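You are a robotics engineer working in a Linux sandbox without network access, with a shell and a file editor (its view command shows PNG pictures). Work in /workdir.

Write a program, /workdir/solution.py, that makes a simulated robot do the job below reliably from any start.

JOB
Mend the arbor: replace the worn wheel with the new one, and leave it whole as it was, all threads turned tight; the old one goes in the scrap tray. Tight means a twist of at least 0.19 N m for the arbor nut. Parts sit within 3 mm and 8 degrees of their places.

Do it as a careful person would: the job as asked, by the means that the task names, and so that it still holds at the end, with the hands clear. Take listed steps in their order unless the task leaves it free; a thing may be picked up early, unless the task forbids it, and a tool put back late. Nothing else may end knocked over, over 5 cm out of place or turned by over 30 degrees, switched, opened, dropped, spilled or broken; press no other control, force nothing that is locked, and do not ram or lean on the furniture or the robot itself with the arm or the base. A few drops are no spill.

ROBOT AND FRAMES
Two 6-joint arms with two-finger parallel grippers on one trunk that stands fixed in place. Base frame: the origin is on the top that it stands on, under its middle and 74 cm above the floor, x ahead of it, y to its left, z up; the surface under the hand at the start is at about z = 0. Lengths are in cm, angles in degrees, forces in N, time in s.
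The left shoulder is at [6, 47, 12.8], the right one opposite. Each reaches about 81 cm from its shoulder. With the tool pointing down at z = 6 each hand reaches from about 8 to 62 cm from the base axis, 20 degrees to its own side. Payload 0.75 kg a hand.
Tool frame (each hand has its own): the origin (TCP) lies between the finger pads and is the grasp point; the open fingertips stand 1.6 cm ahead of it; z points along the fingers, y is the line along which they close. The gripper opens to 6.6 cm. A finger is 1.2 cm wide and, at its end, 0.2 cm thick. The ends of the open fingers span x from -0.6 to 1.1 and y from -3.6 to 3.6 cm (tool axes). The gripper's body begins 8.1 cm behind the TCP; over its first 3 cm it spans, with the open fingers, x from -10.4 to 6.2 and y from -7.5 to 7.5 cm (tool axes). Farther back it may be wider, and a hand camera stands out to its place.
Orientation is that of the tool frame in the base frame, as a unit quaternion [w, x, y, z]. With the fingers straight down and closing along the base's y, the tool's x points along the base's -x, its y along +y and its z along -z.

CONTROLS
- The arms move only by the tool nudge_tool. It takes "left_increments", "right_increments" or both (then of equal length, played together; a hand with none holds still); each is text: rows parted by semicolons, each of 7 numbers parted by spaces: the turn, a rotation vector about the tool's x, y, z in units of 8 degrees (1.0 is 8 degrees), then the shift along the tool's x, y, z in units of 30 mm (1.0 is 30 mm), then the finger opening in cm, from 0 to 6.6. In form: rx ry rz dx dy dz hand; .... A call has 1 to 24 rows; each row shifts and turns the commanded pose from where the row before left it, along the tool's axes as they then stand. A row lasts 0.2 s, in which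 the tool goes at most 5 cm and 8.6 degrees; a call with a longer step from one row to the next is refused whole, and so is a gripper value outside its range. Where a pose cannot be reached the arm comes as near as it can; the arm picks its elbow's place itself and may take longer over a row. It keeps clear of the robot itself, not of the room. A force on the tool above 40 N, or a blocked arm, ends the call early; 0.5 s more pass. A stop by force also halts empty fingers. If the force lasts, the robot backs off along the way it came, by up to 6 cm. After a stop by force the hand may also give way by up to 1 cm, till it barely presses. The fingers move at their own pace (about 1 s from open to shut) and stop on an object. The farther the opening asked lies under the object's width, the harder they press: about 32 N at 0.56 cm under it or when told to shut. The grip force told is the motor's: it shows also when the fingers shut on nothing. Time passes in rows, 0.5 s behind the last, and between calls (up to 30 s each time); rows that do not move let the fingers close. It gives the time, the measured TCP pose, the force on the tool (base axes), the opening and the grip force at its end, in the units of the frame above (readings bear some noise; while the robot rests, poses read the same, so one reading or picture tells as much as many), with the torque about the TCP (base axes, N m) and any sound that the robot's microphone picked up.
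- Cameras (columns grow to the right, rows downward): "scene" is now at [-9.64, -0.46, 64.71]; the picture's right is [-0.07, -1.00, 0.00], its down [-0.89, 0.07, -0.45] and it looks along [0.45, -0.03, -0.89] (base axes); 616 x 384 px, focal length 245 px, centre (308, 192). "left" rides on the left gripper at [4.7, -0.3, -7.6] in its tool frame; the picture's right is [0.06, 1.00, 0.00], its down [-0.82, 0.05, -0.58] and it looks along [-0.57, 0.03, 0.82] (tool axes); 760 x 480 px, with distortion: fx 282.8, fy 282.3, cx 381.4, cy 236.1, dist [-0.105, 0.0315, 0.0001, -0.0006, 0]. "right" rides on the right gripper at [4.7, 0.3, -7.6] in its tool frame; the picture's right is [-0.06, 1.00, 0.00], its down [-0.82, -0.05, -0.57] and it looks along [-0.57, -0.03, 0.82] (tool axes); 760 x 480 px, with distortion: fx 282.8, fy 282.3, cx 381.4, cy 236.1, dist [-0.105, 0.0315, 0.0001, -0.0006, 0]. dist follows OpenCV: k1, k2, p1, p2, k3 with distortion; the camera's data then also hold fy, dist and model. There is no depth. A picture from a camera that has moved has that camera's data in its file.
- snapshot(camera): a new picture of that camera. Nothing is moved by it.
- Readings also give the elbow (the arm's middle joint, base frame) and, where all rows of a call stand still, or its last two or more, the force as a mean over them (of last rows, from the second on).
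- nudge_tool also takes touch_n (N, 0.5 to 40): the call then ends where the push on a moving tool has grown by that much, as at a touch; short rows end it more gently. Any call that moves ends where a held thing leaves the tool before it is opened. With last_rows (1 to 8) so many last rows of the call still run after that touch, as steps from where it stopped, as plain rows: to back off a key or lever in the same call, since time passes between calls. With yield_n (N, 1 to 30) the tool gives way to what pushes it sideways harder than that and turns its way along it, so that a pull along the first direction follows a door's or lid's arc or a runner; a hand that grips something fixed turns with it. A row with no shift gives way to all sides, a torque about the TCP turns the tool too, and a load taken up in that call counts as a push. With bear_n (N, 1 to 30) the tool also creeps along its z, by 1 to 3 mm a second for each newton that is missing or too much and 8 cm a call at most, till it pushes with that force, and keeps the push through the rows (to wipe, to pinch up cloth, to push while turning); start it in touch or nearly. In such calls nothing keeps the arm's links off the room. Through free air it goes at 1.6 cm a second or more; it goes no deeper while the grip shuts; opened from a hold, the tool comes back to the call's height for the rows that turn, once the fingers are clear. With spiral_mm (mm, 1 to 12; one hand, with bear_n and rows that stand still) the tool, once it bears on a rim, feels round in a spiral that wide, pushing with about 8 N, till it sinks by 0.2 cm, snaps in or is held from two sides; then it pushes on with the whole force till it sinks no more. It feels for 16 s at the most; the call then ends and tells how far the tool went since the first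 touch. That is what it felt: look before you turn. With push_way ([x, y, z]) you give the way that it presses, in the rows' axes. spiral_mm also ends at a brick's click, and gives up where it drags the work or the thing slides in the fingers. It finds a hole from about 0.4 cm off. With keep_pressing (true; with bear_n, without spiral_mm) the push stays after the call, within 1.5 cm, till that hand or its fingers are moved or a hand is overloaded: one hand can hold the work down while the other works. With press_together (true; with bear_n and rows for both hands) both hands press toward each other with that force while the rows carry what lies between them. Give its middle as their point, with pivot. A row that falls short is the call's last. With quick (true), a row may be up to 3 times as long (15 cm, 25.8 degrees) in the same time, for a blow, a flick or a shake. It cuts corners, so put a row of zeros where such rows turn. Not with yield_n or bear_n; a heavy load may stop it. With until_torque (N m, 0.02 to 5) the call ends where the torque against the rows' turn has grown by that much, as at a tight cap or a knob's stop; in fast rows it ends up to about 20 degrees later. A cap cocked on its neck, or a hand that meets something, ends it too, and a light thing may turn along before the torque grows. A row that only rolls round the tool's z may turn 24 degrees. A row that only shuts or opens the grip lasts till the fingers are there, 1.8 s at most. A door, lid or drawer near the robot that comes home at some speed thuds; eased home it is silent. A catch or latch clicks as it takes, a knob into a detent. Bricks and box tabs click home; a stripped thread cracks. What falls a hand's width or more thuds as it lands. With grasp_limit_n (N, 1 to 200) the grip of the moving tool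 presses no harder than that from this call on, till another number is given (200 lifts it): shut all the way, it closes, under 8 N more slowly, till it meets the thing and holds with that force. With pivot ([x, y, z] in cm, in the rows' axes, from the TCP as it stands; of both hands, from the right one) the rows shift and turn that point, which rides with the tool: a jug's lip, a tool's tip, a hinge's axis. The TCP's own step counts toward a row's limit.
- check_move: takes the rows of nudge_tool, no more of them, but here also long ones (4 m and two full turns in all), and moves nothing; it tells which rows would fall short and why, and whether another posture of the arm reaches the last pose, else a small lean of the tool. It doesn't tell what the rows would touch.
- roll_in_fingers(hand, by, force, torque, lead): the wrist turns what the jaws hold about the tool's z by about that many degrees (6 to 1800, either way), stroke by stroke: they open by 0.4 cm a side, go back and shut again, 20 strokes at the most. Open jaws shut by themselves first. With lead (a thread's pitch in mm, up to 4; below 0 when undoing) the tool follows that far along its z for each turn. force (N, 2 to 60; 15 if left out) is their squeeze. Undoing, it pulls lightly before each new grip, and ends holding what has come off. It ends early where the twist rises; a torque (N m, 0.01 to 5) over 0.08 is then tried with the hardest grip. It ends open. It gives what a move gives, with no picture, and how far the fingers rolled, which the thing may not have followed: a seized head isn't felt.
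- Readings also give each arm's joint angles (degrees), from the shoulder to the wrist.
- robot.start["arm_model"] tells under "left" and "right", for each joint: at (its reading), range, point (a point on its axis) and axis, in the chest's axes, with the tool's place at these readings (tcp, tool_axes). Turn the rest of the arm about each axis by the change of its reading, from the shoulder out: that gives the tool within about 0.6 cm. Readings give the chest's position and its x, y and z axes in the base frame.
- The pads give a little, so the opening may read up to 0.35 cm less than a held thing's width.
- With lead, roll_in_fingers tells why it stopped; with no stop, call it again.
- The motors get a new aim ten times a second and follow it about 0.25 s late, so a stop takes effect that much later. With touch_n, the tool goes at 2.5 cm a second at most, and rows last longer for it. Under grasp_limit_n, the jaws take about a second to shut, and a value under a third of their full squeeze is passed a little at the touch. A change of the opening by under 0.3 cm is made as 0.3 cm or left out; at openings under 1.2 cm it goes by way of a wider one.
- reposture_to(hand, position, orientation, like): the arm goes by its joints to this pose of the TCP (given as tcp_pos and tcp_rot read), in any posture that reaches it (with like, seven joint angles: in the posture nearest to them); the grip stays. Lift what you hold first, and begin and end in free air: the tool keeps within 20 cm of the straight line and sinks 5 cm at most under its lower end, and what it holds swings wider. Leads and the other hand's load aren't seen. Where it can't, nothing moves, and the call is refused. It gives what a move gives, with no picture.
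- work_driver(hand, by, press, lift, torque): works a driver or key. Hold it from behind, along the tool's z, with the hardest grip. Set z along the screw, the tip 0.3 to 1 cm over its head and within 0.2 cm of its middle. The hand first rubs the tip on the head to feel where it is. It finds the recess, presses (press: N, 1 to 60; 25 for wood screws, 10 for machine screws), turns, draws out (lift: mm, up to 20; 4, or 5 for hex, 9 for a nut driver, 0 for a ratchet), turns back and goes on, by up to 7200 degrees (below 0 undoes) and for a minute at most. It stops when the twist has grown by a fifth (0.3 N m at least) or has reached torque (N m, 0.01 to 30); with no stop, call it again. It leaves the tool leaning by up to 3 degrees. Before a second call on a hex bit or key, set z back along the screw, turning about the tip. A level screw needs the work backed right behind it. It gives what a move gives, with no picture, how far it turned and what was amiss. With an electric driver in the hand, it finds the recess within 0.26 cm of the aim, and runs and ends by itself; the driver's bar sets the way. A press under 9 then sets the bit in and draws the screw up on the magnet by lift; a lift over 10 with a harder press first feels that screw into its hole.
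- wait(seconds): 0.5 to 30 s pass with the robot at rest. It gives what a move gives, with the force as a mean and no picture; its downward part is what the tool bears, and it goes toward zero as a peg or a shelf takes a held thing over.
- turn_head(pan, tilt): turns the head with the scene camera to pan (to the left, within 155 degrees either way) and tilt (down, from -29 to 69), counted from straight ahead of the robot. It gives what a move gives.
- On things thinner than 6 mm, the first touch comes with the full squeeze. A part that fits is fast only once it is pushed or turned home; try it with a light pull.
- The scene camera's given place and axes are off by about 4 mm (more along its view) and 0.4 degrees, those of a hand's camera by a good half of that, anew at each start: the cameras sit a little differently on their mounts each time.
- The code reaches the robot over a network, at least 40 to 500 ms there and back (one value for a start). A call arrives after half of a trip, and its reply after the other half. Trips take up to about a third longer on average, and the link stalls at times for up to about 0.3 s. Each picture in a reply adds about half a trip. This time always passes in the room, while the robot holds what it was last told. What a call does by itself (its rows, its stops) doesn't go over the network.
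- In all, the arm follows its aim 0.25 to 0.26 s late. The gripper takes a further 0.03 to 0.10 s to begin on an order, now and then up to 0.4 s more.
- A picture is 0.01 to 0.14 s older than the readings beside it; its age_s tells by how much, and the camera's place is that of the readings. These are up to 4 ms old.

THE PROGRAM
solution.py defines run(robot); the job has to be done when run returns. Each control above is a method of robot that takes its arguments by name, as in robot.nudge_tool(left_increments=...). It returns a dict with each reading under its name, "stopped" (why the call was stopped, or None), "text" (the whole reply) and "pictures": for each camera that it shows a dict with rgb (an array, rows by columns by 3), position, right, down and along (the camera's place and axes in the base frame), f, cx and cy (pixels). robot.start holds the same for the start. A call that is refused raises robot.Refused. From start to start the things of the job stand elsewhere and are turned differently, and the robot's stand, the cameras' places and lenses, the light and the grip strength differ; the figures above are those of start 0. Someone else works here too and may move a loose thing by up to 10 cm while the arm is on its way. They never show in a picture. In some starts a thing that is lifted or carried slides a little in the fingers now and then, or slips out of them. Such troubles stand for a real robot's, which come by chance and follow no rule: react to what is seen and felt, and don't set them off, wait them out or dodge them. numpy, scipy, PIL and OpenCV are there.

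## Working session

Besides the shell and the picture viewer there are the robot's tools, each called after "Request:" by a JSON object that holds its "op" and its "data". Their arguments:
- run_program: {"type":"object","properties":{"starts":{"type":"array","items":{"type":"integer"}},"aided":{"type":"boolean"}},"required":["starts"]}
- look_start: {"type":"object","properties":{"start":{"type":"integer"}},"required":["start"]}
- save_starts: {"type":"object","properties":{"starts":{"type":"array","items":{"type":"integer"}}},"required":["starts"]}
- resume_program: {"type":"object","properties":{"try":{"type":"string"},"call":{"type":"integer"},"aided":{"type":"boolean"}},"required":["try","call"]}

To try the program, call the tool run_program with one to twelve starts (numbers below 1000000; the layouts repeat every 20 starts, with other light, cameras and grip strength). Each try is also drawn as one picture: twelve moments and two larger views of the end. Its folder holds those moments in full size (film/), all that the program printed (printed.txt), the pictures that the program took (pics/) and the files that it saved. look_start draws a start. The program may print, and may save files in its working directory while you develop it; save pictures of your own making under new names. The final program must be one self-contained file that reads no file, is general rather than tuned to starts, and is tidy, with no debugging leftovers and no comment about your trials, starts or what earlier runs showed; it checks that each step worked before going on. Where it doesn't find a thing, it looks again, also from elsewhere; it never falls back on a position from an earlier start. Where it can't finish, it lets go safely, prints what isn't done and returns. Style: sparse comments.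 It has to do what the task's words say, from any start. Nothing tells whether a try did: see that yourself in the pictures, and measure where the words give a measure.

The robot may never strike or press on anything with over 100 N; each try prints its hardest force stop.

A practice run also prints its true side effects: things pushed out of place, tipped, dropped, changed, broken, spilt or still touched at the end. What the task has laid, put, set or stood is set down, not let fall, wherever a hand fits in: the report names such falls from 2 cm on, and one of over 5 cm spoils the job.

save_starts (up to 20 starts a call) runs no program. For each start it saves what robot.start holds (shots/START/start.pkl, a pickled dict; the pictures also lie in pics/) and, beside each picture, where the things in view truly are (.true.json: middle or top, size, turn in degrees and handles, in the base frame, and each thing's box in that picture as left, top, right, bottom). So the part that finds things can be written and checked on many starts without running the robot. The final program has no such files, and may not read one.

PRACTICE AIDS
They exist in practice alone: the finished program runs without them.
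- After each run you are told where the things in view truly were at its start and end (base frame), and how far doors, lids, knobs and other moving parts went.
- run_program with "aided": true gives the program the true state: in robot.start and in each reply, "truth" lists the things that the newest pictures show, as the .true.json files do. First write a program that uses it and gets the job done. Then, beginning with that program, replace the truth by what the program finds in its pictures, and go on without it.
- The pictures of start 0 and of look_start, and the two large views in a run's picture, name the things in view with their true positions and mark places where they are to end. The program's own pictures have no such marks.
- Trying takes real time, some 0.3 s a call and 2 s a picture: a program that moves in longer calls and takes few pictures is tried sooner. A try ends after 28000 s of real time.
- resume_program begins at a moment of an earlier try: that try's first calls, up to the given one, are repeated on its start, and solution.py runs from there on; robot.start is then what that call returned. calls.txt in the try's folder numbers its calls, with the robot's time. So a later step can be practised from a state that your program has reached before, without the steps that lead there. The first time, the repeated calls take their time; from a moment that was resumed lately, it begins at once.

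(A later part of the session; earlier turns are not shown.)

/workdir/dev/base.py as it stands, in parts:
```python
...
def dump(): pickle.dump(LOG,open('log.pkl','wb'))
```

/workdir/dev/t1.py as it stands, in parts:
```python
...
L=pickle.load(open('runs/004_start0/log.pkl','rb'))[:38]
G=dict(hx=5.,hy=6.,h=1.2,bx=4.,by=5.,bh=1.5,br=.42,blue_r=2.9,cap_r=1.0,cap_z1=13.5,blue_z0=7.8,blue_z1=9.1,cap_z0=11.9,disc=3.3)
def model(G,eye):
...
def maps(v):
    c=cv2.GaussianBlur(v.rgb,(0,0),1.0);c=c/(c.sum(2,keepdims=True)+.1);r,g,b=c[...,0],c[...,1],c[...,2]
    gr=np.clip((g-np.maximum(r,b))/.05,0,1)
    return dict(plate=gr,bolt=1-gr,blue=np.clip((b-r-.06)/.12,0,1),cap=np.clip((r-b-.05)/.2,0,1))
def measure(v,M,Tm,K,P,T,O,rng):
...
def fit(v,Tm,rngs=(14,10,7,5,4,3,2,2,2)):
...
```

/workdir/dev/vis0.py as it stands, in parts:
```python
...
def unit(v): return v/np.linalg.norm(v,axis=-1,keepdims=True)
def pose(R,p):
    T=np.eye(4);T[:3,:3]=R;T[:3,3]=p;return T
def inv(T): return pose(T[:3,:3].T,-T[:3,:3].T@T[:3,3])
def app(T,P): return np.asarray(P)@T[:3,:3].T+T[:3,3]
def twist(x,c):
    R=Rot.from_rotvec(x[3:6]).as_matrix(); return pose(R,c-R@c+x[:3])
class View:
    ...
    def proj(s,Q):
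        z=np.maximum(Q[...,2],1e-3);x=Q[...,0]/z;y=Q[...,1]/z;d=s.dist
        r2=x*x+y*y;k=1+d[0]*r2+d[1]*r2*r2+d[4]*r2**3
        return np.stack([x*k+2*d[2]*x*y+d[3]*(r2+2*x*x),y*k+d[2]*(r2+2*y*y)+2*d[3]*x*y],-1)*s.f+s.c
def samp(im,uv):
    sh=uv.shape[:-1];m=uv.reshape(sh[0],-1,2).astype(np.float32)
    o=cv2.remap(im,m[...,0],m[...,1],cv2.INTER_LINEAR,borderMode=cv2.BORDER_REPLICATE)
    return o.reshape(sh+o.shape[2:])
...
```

View /tmp/m.png

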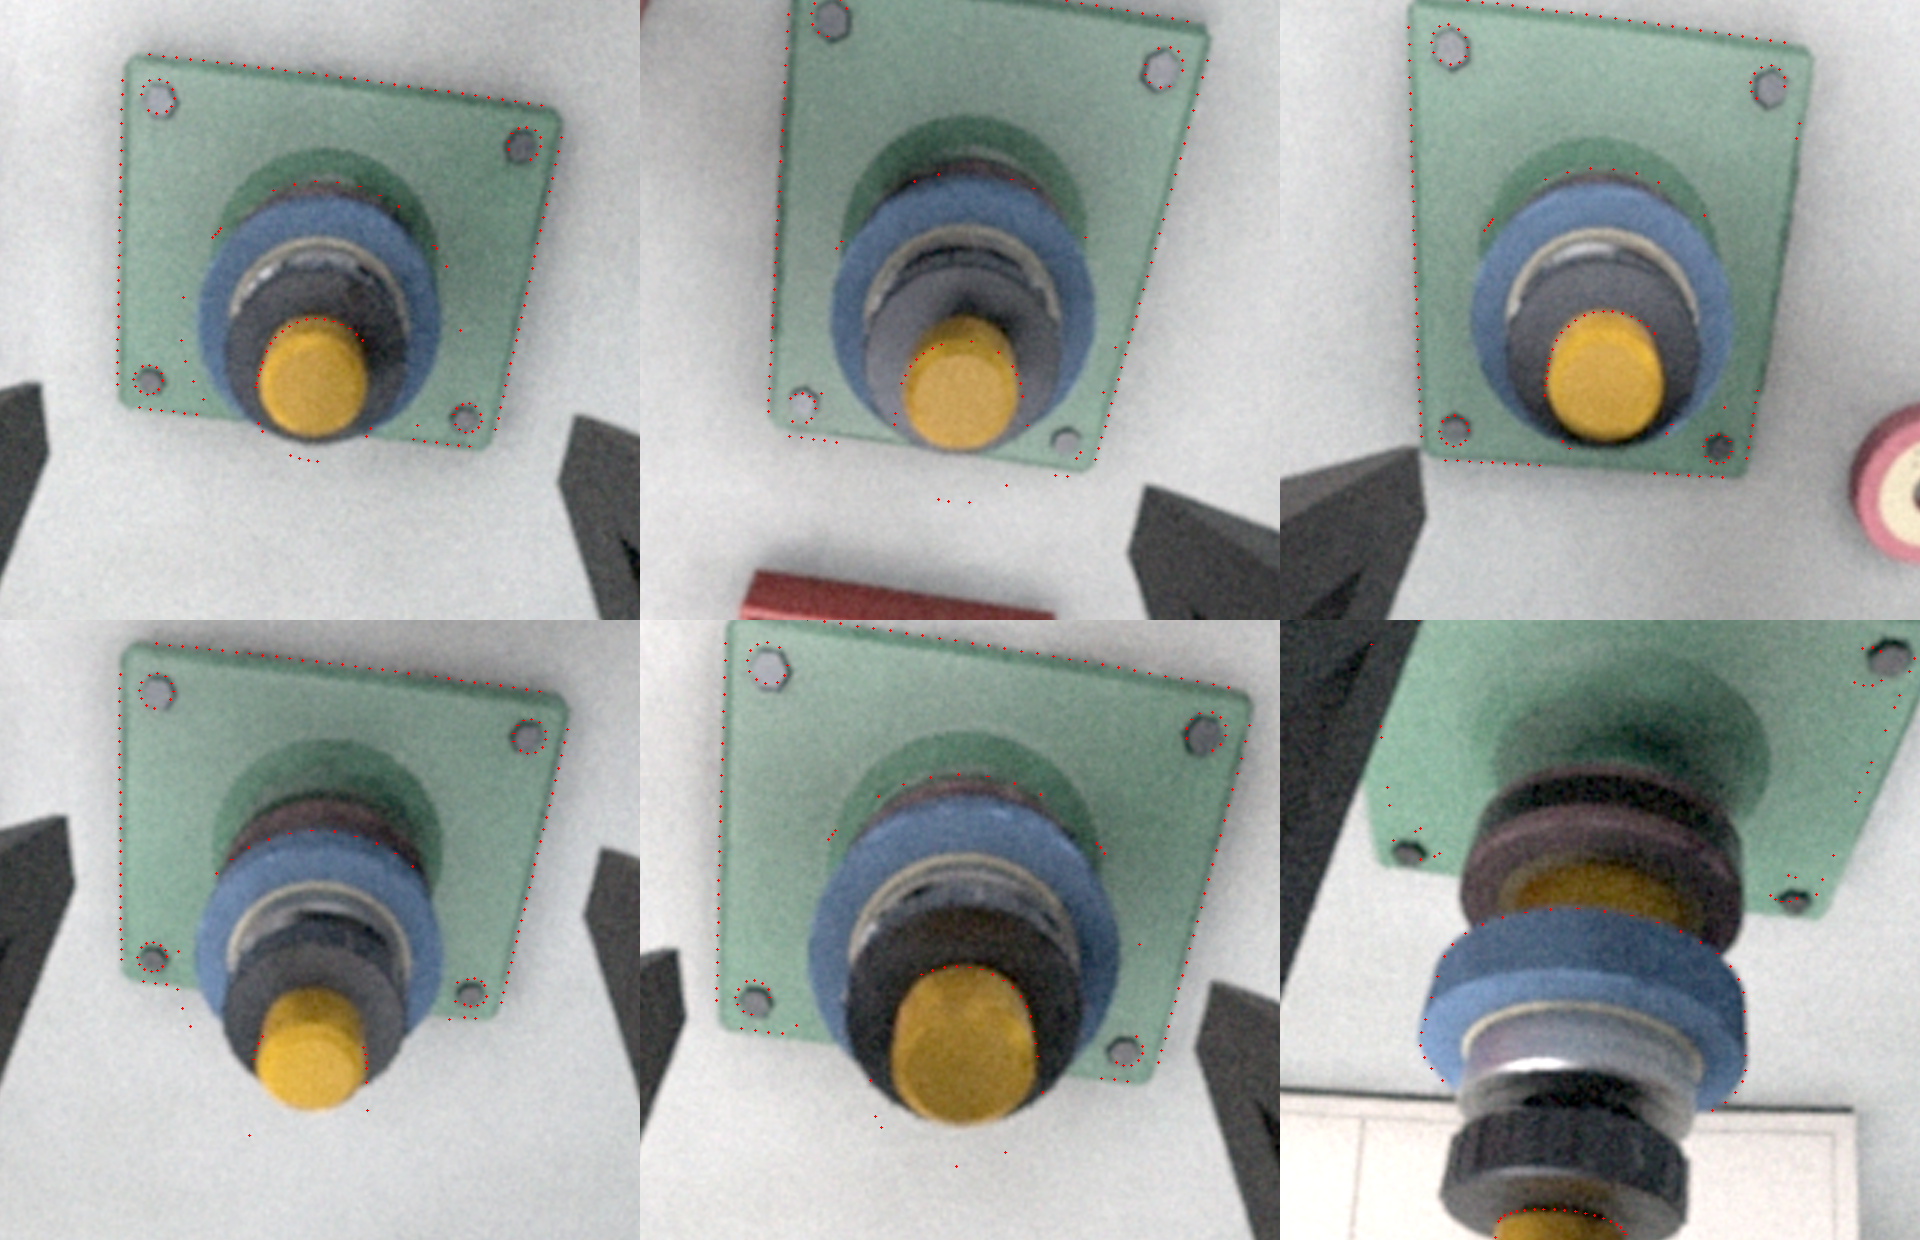

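```bash
cd /workdir; cat > dev/t2.py <<'EOF'
import sys;sys.path.insert(0,'dev')
import t1
from t1 import *
G.update(hx=5.5,hy=6.5,bx=4.5,by=5.5,br=.45)
def coarse(v,Tm):
    M=maps(v);eye=inv(Tm)[:3,3];K,P,T,O=model(G,eye)
    ins=v.proj(app(Tm,P-.35*O*[1,1,0]));out=v.proj(app(Tm,P+.35*O*[1,1,0]))
    sh=np.stack(np.meshgrid(np.arange(-45,46,2),np.arange(-45,46,2)),-1).reshape(-1,2)
    sc=sum((samp(M[k],ins[K==k][None]+sh[:,None])-samp(M[k],out[K==k][None]+sh[:,None])).sum(1) for k in('plate','blue','cap') if (K==k).any())
    b=sh[sc.argmax()];return twist(np.array([0,0,0,-b[1]/283,b[0]/283,0]),np.zeros(3))@Tm
idx=[0,25,26,27,28,30,31,32,33,34,35,36,37]
V=[View(L[i]['pic']) for i in idx]
TT=[pose(Rot.from_quat(np.roll(L[i]['read']['left_tcp_rot'],-1)).as_matrix(),L[i]['read']['left_tcp_pos']) for i in idx]
TM=[fit(v,coarse(v,inv(twist(np.r_[0,0,0,np.radians([-1.8,5,3])],t[:3,3])@v.T)@pose(np.eye(3),[22,10,0])))[0] for v,t in zip(V,TT)]
def geo(K,P,g):
    P=P.copy();m=K=='plate';ex=m&(abs(abs(P[:,0])-G['hx'])<1e-6);ey=m&~ex
    P[ex,0]+=np.sign(P[ex,0])*g[0];P[ey,1]+=np.sign(P[ey,1])*g[1]
    P[m&(P[:,2]>.1),2]+=g[2]
    b=K=='bolt';c=np.sign(P[b,:2])*[G['bx'],G['by']];top=P[b,2]>G['h']+.01
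    P[b,:2]+=np.sign(P[b,:2])*g[3:5]+unit(P[b,:2]-c)*g[5];P[b,2]+=np.where(top,g[6],g[2])
    k=K=='cap';P[k,:2]+=unit(P[k,:2])*g[7];P[k&(P[:,2]>G['cap_z1']-.01),2]+=g[8]
    return P
names=['hx','hy','h','bx','by','br','bh','cap_r','cap_z1']
for it in range(5):
    D=[]
    for v,Tm in zip(V,TM):
        K,P,T,O=model(G,inv(Tm)[:3,3]);tg,n,ok,d=measure(v,maps(v),Tm,K,P,T,O,4 if it<2 else 2);D.append((K[ok],P[ok],tg[ok],n[ok]))
    def f(x): return np.concatenate([((v.proj(app(Tm@twist(x[9+6*i:15+6*i],np.array([0,0,6.])),geo(K,P,x[:9])))-tg)*n).sum(1) for i,(v,Tm,(K,P,tg,n)) in enumerate(zip(V,TM,D))])
    r=least_squares(f,np.zeros(9+6*len(V)),loss='cauchy',f_scale=.6,max_nfev=15)
    for k,n in enumerate(names): G[n]+=r.x[k]
    TM=[Tm@twist(r.x[9+6*i:15+6*i],np.array([0,0,6.])) for i,Tm in enumerate(TM)]
    print({n:round(float(G[n]),3) for n in names},np.median(abs(r.fun)),len(r.fun))
ims=[]
for i,l in enumerate(L):
    v=View(l['pic']);Tt=pose(Rot.from_quat(np.roll(l['read']['left_tcp_rot'],-1)).as_matrix(),l['read']['left_tcp_pos'])
    Tm,K,P,tg,n,r=fit(v,coarse(v,inv(twist(np.r_[0,0,0,np.radians([-1.8,5,3])],Tt[:3,3])@v.T)@pose(np.eye(3),[22,10,0])))
    Tt2=pose(np.eye(3),[22,10,0])@inv(Tm)@inv(v.T)@Tt
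    print(i,l['tag'],np.round(Tt[:3,3],2),'dp',np.round(Tt2[:3,3]-Tt[:3,3],2),'dr',np.round(Rot.from_matrix(Tt2[:3,:3]@Tt[:3,:3].T).as_rotvec(degrees=True),2),len(K),np.round(np.median(abs(r)),2))
    if i in(0,25,28,30,34,37):
        im=cv2.resize((np.clip(v.rgb*.8,0,1)**.7*255).astype(np.uint8),None,fx=3,fy=3,interpolation=cv2.INTER_CUBIC)
        for a in v.proj(app(Tm,P)): cv2.circle(im,tuple(np.int32(a*3+1.5)),1,(255,0,0),-1)
        c=np.int32(v.proj(app(Tm,[0,0,6.]))*3);y=max(c[1]-300,0);ims.append(im[y:y+620,c[0]-320:c[0]+320])
cv2.imwrite('/tmp/m.png',np.vstack([np.hstack(ims[:3]),np.hstack(ims[3:])])[...,::-1])
EOF
time python3 dev/t2.py
```

```text
{'hx': 5.508, 'hy': 6.515, 'h': 1.374, 'bx': 4.389, 'by': 5.407, 'br': 0.393, 'bh': 1.648, 'cap_r': 1.051, 'cap_z1': 13.395} 0.28615476408799945 2970
{'hx': 5.495, 'hy': 6.501, 'h': 1.436, 'bx': 4.364, 'by': 5.391, 'br': 0.412, 'bh': 1.653, 'cap_r': 1.057, 'cap_z1': 13.374} 0.2779412295082844 2981
{'hx': 5.529, 'hy': 6.526, 'h': 1.408, 'bx': 4.368, 'by': 5.373, 'br': 0.464, 'bh': 1.655, 'cap_r': 1.018, 'cap_z1': 13.29} 0.22793134874050044 2832
{'hx': 5.52, 'hy': 6.513, 'h': 1.445, 'bx': 4.359, 'by': 5.356, 'br': 0.47, 'bh': 1.704, 'cap_r': 1.018, 'cap_z1': 13.249} 0.24533347867200347 2892
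{'hx': 5.516, 'hy': 6.509, 'h': 1.459, 'bx': 4.356, 'by': 5.352, 'br': 0.471, 'bh': 1.705, 'cap_r': 1.02, 'cap_z1': 13.239} 0.24859549247026616 2894
0 a [22.11  9.98 20.44] dp [-1.34  0.1   0.83] dr [-2.22  4.73  3.04] 234 0.24
1 x1 [21.73  9.89 20.17] dp [-1.35  0.09  0.84] dr [-2.13  4.71  3.16] 223 0.24
2 x1 [21.34  9.84 19.98] dp [-1.35  0.09  0.82] dr [-2.05  4.86  3.16] 220 0.23
3 x-1 [21.49  9.87 19.95] dp [-1.37  0.08  0.86] dr [-2.09  4.71  3.13] 223 0.23
4 x-1 [21.88 10.02 19.96] dp [-1.33  0.09  0.83] dr [-2.17  4.74  3.13] 224 0.24
5 x-1 [22.37 10.02 20.01] dp [-1.32  0.09  0.84] dr [-2.24  4.68  3.1 ] 236 0.24
6 x-1 [22.78  9.99 20.04] dp [-1.32  0.07  0.8 ] dr [-2.3   4.65  3.07] 236 0.24
7 x1 [22.61  9.9  20.06] dp [-1.3   0.06  0.82] dr [-2.23  4.7   3.2 ] 236 0.24
8 x1 [22.19  9.78 20.01] dp [-1.32  0.09  0.8 ] dr [-2.14  4.69  3.12] 229 0.24
9 y1 [22.03 10.09 19.5 ] dp [-1.32  0.06  0.84] dr [-2.17  4.69  3.21] 225 0.24
10 y1 [21.99 10.53 19.55] dp [-1.33  0.09  0.84] dr [-2.26  4.65  3.24] 226 0.24
11 y-1 [22.05 10.46 19.67] dp [-1.35  0.08  0.83] dr [-2.17  4.69  3.3 ] 227 0.24
12 y-1 [22.06 10.09 19.97] dp [-1.33  0.09  0.82] dr [-2.19  4.7   3.17] 232 0.24
13 y-1 [22.06  9.65 20.08] dp [-1.34  0.08  0.84] dr [-2.12  4.68  3.03] 232 0.24
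14 y-1 [22.05  9.23 20.  ] dp [-1.31  0.1   0.8 ] dr [-2.14  4.76  3.1 ] 228 0.24
15 y1 [21.99  9.36 19.77] dp [-1.29  0.1   0.85] dr [-2.13  4.74  3.21] 228 0.24
16 y1 [21.96  9.67 19.51] dp [-1.32  0.06  0.85] dr [-2.08  4.71  3.18] 223 0.25
17 z1 [21.95  9.68 19.14] dp [-1.3   0.08  0.83] dr [-2.08  4.73  3.29] 221 0.24
18 z1 [22.01  9.75 18.76] dp [-1.33  0.1   0.81] dr [-2.13  4.7   3.33] 221 0.24
19 z-1 [21.96  9.85 18.78] dp [-1.33  0.08  0.85] dr [-2.15  4.7   3.29] 223 0.23
20 z-1 [22.    9.89 19.1 ] dp [-1.31  0.09  0.83] dr [-2.13  4.69  3.27] 223 0.24
21 z-1 [22.01  9.86 19.54] dp [-1.32  0.07  0.86] dr [-2.15  4.69  3.19] 225 0.24
22 z-1 [22.01  9.86 20.04] dp [-1.35  0.11  0.86] dr [-2.19  4.69  3.04] 230 0.24
23 z1 [22.03  9.76 20.04] dp [-1.34  0.09  0.82] dr [-2.14  4.72  3.16] 229 0.24
24 z1 [22.06  9.75 19.65] dp [-1.33  0.09  0.86] dr [-2.14  4.72  3.2 ] 227 0.25
25 roll [22.    9.93 19.8 ] dp [-0.9   0.62  0.79] dr [-2.73  4.82  3.1 ] 219 0.25
26 roll [22.   10.06 20.04] dp [-1.23  0.44  0.81] dr [-2.53  4.54  3.14] 220 0.24
27 roll [22.01 10.07 20.04] dp [-1.17 -0.23  0.82] dr [-2.02  4.91  3.11] 242 0.24
28 roll [22.04 10.09 20.04] dp [-0.8  -0.39  0.82] dr [-2.02  5.25  3.09] 246 0.25
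29 roll [21.92 10.15 20.03] dp [-1.35  0.07  0.83] dr [-2.17  4.72  3.13] 229 0.24
30 pos [18.13  9.82 17.93] dp [-1.42  0.16  0.8 ] dr [-1.66  4.78  3.58] 221 0.25
31 pos [25.82 10.34 18.52] dp [-1.16  0.08  0.87] dr [-2.7   4.6   3.29] 251 0.25
32 pos [22.28 14.65 17.74] dp [-1.33  0.03  0.89] dr [-2.75  4.48  3.84] 200 0.25
33 pos [21.8   5.38 18.32] dp [-1.18  0.09  0.78] dr [-1.69  4.81  3.21] 196 0.24
34 pos [22.02  9.53 15.57] dp [-1.2   0.06  0.86] dr [-2.06  4.58  4.01] 218 0.25
35 pos [21.83 10.31 28.04] dp [-1.39  0.15  0.84] dr [-2.22  4.68  1.39] 240 0.25
36 pos [14.13  9.8  17.99] dp [-1.54  0.18  0.74] dr [-0.94  4.99  3.64] 218 0.25
37 label [14.11  9.93  8.93] dp [-1.5   0.59  0.32] dr [-0.47  4.48  5.45] 176 0.48
real	0m22.034s
user	0m25.682s
sys	0m0.597s
```

```bash
cd /workdir; cat > dev/t3.py <<'EOF'
import sys;sys.path.insert(0,'dev')
import t1
from t1 import *
G.update(hx=5.51,hy=6.51,h=1.45,bx=4.355,by=5.355,br=.47,bh=1.7,cap_r=1.02,cap_z1=13.25)
exec(open('dev/t2.py').read().split('idx=')[0].split('br=.45)')[1])
AM=pickle.load(open('shots/0/start.pkl','rb'))['arm_model']['left']
def fk(q):
    T=np.eye(4)
    for a,p,x,q0 in zip(q,AM['point'],AM['axis'],AM['at']):
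        x=np.array(x)
        if x@x>0: T=T@twist(np.r_[0,0,0,unit(x)*np.radians(a-q0)],np.array(p)+[0,0,12.8])
    u,_,v=np.linalg.svd(np.array(AM['tool_axes']).T)
    return T@pose(u@v,np.array(AM['tcp'])+[0,0,12.8])
D=[]
for i,l in enumerate(L[:37]):
    v=View(l['pic']);Tt=pose(Rot.from_quat(np.roll(l['read']['left_tcp_rot'],-1)).as_matrix(),l['read']['left_tcp_pos'])
    Tm,K,P,tg,n,r=fit(v,coarse(v,inv(twist(np.r_[0,0,0,np.radians([-1.8,5,3])],Tt[:3,3])@v.T)@pose(np.eye(3),[22,10,0])))
    q=np.array(l['read']['left_joint angles'])
    D.append((q,Tt,v.T,pose(np.eye(3),[22,10,0])@inv(Tm)))
pickle.dump(D,open('/tmp/D.pkl','wb'))
print('fk err',np.round([fk(q)[:3,3]-Tt[:3,3] for q,Tt,_,_ in D[24:]],2))
print('mount',np.round([(inv(Tt)@Tc)[:3,3] for q,Tt,Tc,_ in D[22:]],2))
def err(x,d):
    q,Tt,Tc,Tv=d
    dq=np.insert(x[:6],2,0)
    tool=fk(q+dq)@inv(fk(q))@Tt
    M=inv(Tt)@Tc
    cam=twist(np.r_[x[12:15],0,0,0],np.zeros(3))@tool@twist(np.r_[x[6:9],np.radians(x[9:12])],M[:3,3])@M
    E=Tv@inv(cam)
    return np.r_[app(E,tool[:3,3])-tool[:3,3],Rot.from_matrix(E[:3,:3]).as_rotvec(degrees=True)]
sig=np.r_[[4]*6,[.4]*3,[.3]*3,[.05]*3]
S=D[0:1]+D[25:]
r=least_squares(lambda x:np.r_[np.concatenate([err(x,d)/np.r_[[.03]*3,[.1]*3] for d in S]),x/sig],np.zeros(15))
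print(np.round(r.x,2))
for d in S: print(np.round(d[1][:3,3]),np.round(err(r.x,d),2))
EOF
time python3 dev/t3.py
```

```text
fk err [[-0.04 -0.02  0.01]
 [ 0.01  0.07 -0.07]
 [ 0.02  0.01 -0.01]
 [ 0.01  0.01 -0.01]
 [ 0.01  0.01 -0.01]
 [ 0.03  0.01  0.  ]
 [-0.01  0.01 -0.  ]
 [-0.03 -0.    0.01]
 [ 0.01  0.03 -0.05]
 [-0.06 -0.   -0.01]
 [ 0.03  0.05  0.01]
 [-0.01 -0.03 -0.  ]
 [-0.01  0.    0.01]]
mount [[ 4.67 -0.31 -7.52]
 [ 4.64 -0.31 -7.53]
 [ 4.65 -0.32 -7.45]
 [ 4.69 -0.3  -7.49]
 [ 4.68 -0.32 -7.49]
 [ 4.66 -0.3  -7.5 ]
 [ 4.63 -0.3  -7.49]
 [ 4.64 -0.3  -7.51]
 [ 4.68 -0.31 -7.49]
 [ 4.66 -0.34 -7.55]
 [ 4.71 -0.28 -7.46]
 [ 4.66 -0.33 -7.52]
 [ 4.67 -0.23 -7.45]
 [ 4.65 -0.29 -7.56]
 [ 4.68 -0.3  -7.49]]
[-1.7  -0.69  0.52  5.62  0.03  1.13  0.54 -0.03 -0.44 -0.19 -0.37 -0.
 -0.08  0.16  0.01]
[22. 10. 20.] [-0.    0.01  0.   -0.02  0.03 -0.03]
[22. 10. 20.] [-0.03  0.01  0.02  0.02 -0.04 -0.06]
[22. 10. 20.] [-0.01 -0.01  0.    0.   -0.11 -0.01]
[22. 10. 20.] [-0.    0.03 -0.01 -0.04 -0.05 -0.01]
[22. 10. 20.] [ 0.02 -0.01  0.01 -0.01 -0.02 -0.  ]
[22. 10. 20.] [-0.01 -0.01  0.01 -0.01  0.    0.01]
[18. 10. 18.] [-0.06  0.02 -0.    0.03 -0.08  0.01]
[26. 10. 19.] [ 0.11  0.05  0.02 -0.1   0.12 -0.02]
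[22. 15. 18.] [ 0.07  0.05  0.09 -0.3  -0.04  0.13]
[22.  5. 18.] [ 0.02 -0.06 -0.1   0.24 -0.01  0.06]
[22. 10. 16.] [ 0.08  0.    0.02  0.07 -0.06  0.12]
[22. 10. 28.] [-0.05 -0.01 -0.01 -0.1   0.1  -0.22]
[14. 10. 18.] [-0.16 -0.03 -0.05  0.2  -0.05  0.03]
real	0m5.350s
user	0m5.290s
sys	0m0.137s
```

```bash
cd /workdir; cat > dev/t4.py <<'EOF'
import sys;sys.path.insert(0,'dev')
from vis0 import *
L=pickle.load(open('runs/004_start0/log.pkl','rb'))
V=[View(l['pic']) for l in L[25:]]
im=np.percentile([v.rgb.mean(2) for v in V],75,axis=0).astype(np.float32)
M=pose(Rot.from_rotvec([-0.4904153,-0.46088532,1.45911252]).as_matrix(),[4.665,-.305,-7.505])
M=twist(np.r_[.54,-.03,-.44,np.radians([-.19,-.37,0])],M[:3,3])@M
out=[]
for sg in(-1,1):
    X,Z=np.meshgrid(np.arange(-2,4,1/100),np.arange(-5,3,1/100))
    o=samp(im,V[0].proj(app(inv(M),np.stack([X,0*X+sg*3.3,Z],-1))))
    for z in (-4,-3,-2,-1,0,.5,1,1.3):
        row=o[int((z+5)*100)];g=np.gradient(cv2.GaussianBlur(row[None],(0,0),2)[0]);print(sg,z,round(g.argmin()/100-2,2),round(g.argmax()/100-2,2))
    for x in (.1,.3,.5,.7,.9):
        col=o[500:,int((x+2)*100)];g=np.gradient(cv2.GaussianBlur(col[None],(0,0),2)[0]);print(' tip',x,g.argmax()/100)
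    out.append(o)
W=cv2.cvtColor((np.clip(np.hstack(out),0,1)**.5*255).astype(np.uint8),8)
W[::100]=(0,0,255);W[:,::100]=(0,0,255)
cv2.imwrite('/tmp/m.png',W)
EOF
python3 dev/t4.py
```

```text
-1 -4 1.63 2.94
-1 -3 -0.66 2.6
-1 -2 -0.49 2.26
-1 -1 -0.37 1.92
-1 0 -0.23 1.58
-1 0.5 -0.19 1.41
-1 1 -0.13 1.25
-1 1.3 -0.09 1.13
 tip 0.1 1.64
 tip 0.3 1.67
 tip 0.5 1.59
 tip 0.7 1.68
 tip 0.9 1.66
1 -4 1.5 2.85
1 -3 -0.87 2.51
1 -2 -0.72 2.18
1 -1 -0.52 1.85
1 0 -0.38 1.52
1 0.5 -0.26 1.36
1 1 -0.18 1.19
1 1.3 -0.12 1.08
 tip 0.1 1.71
 tip 0.3 1.67
 tip 0.5 1.7
 tip 0.7 1.7
 tip 0.9 1.64
```

View /tmp/m.png

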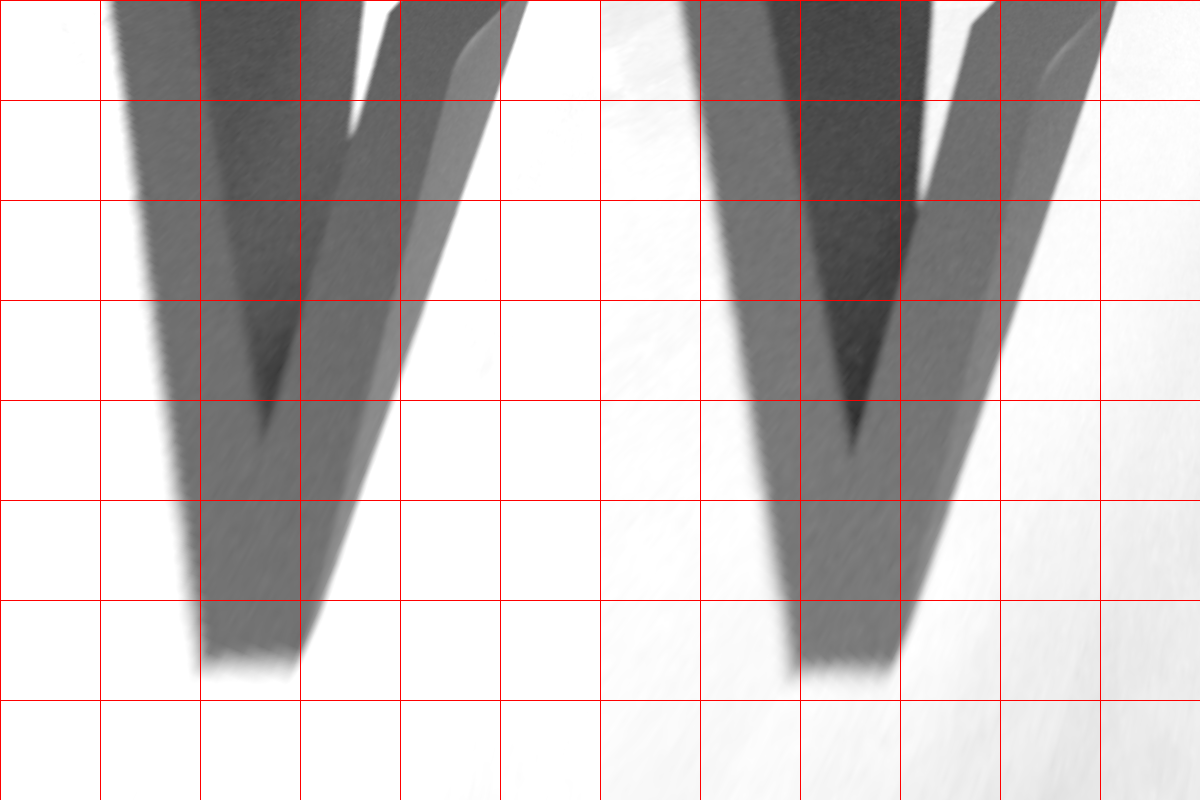

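```bash
cd /workdir; cat > dev/t5.py <<'EOF'
import sys,re;sys.path.insert(0,'dev')
from vis0 import *
AM=pickle.load(open('shots/0/start.pkl','rb'))['arm_model']['left']
def fk(q):
    T=np.eye(4)
    q=np.insert(q,2,0)
    for a,p,x,q0 in zip(q,AM['point'],AM['axis'],AM['at']):
        x=np.array(x)
        if x@x>0: T=T@twist(np.r_[0,0,0,unit(x)*np.radians(a-q0)],np.array(p)+[0,0,12.8])
    u,_,v=np.linalg.svd(np.array(AM['tool_axes']).T)
    return T@pose(u@v,np.array(AM['tcp'])+[0,0,12.8])
def diff(A,B): return np.r_[A[:3,3]-B[:3,3],Rot.from_matrix(A[:3,:3]@B[:3,:3].T).as_rotvec()]
def jac(q): return np.array([diff(fk(q+.01*e),fk(q))/.01 for e in np.eye(6)]).T
def ik(T,q):
    for i in range(4): q=q+np.linalg.solve(jac(q),diff(T,fk(q)))
    return q
cmd=pose(np.diag([-1.,1,-1]),[22,10,20]);Q=[];S=[];TAU=[]
for ln in open('runs/004_start0/printed.txt').readlines()[:73]:
    p,rv,F,T,q=[np.array([float(x) for x in m.replace(',',' ').split()]) for m in re.findall(r'\[(.*?)\]',ln)]
    tag=ln.split(' ')[0]
    if tag:
        d=np.zeros(3);d['xyz'.index(tag[0])]=.15*int(tag[1:]);cmd=cmd@pose(np.eye(3),d)
    q=np.delete(q,2);qc=ik(cmd,q);J=jac(q)
    tau=(J[:3].T@F/100+J[3:].T@T)*180/np.pi
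    Q.append(q);S.append(qc-q);TAU.append(tau)
Q,S,TAU=map(np.array,(Q,S,TAU))
import matplotlib;matplotlib.use('Agg');import matplotlib.pyplot as P
f,a=P.subplots(3,6,figsize=(20,9))
for j in range(6):
    a[0,j].plot(Q[:,j]+S[:,j]);a[0,j].plot(Q[:,j]);a[1,j].plot(S[:,j]);a[2,j].plot(S[:,j],TAU[:,j],'.')
P.tight_layout();P.savefig('/tmp/m.png',dpi=80)
EOF
python3 dev/t5.py
```

```text
Traceback (most recent call last):
  File "/workdir/dev/t5.py", line 27, in <module>
    import matplotlib;matplotlib.use('Agg');import matplotlib.pyplot as P
    ^^^^^^^^^^^^^^^^^
ModuleNotFoundError: No module named 'matplotlib'
```

```bash
cd /workdir; cat > dev/plot.py <<'EOF'
import numpy as np, cv2
def plot(series,w=320,h=260,title='',dots=False):
    im=np.full((h,w,3),255,np.uint8)
    xs=np.concatenate([s[0] for s in series]);ys=np.concatenate([s[1] for s in series])
    x0,x1,y0,y1=xs.min(),xs.max()+1e-9,ys.min(),ys.max()+1e-9
    for (x,y),c in zip(series,[(200,0,0),(0,0,220),(0,150,0),(0,0,0),(200,0,200),(0,160,200)]):
        p=np.int32(np.c_[10+(np.array(x)-x0)/(x1-x0)*(w-20),h-20-(np.array(y)-y0)/(y1-y0)*(h-40)])
        if dots:
            for a in p: cv2.circle(im,tuple(map(int,a)),2,c,-1)
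        else: cv2.polylines(im,[p],False,c,1,cv2.LINE_AA)
    cv2.putText(im,f'{title} y {y0:.2f}..{y1:.2f}',(5,13),0,.45,(0,0,0));cv2.putText(im,f'x {x0:.2f}..{x1:.2f}',(5,h-5),0,.45,(0,0,0))
    cv2.rectangle(im,(0,0),(w-1,h-1),(128,128,128));return im
def grid(rows,out='/tmp/m.png'): cv2.imwrite(out,np.vstack([np.hstack(r) for r in rows]))
EOF
python3 - <<'EOF'
s=open('/workdir/dev/t5.py').read().split('import matplotlib;')[0]+'''from plot import *
t=np.arange(len(Q))
grid([[plot([(t,Q[:,j]+S[:,j]),(t,Q[:,j])],title=f'q{j+1}') for j in range(6)],[plot([(t,S[:,j])],title='s') for j in range(6)],[plot([(S[:,j],TAU[:,j])],dots=True,title='tau') for j in range(6)]])
'''
open('/workdir/dev/t5.py','w').write(s)
EOF
python3 dev/t5.py
```

```text
(no output)
```

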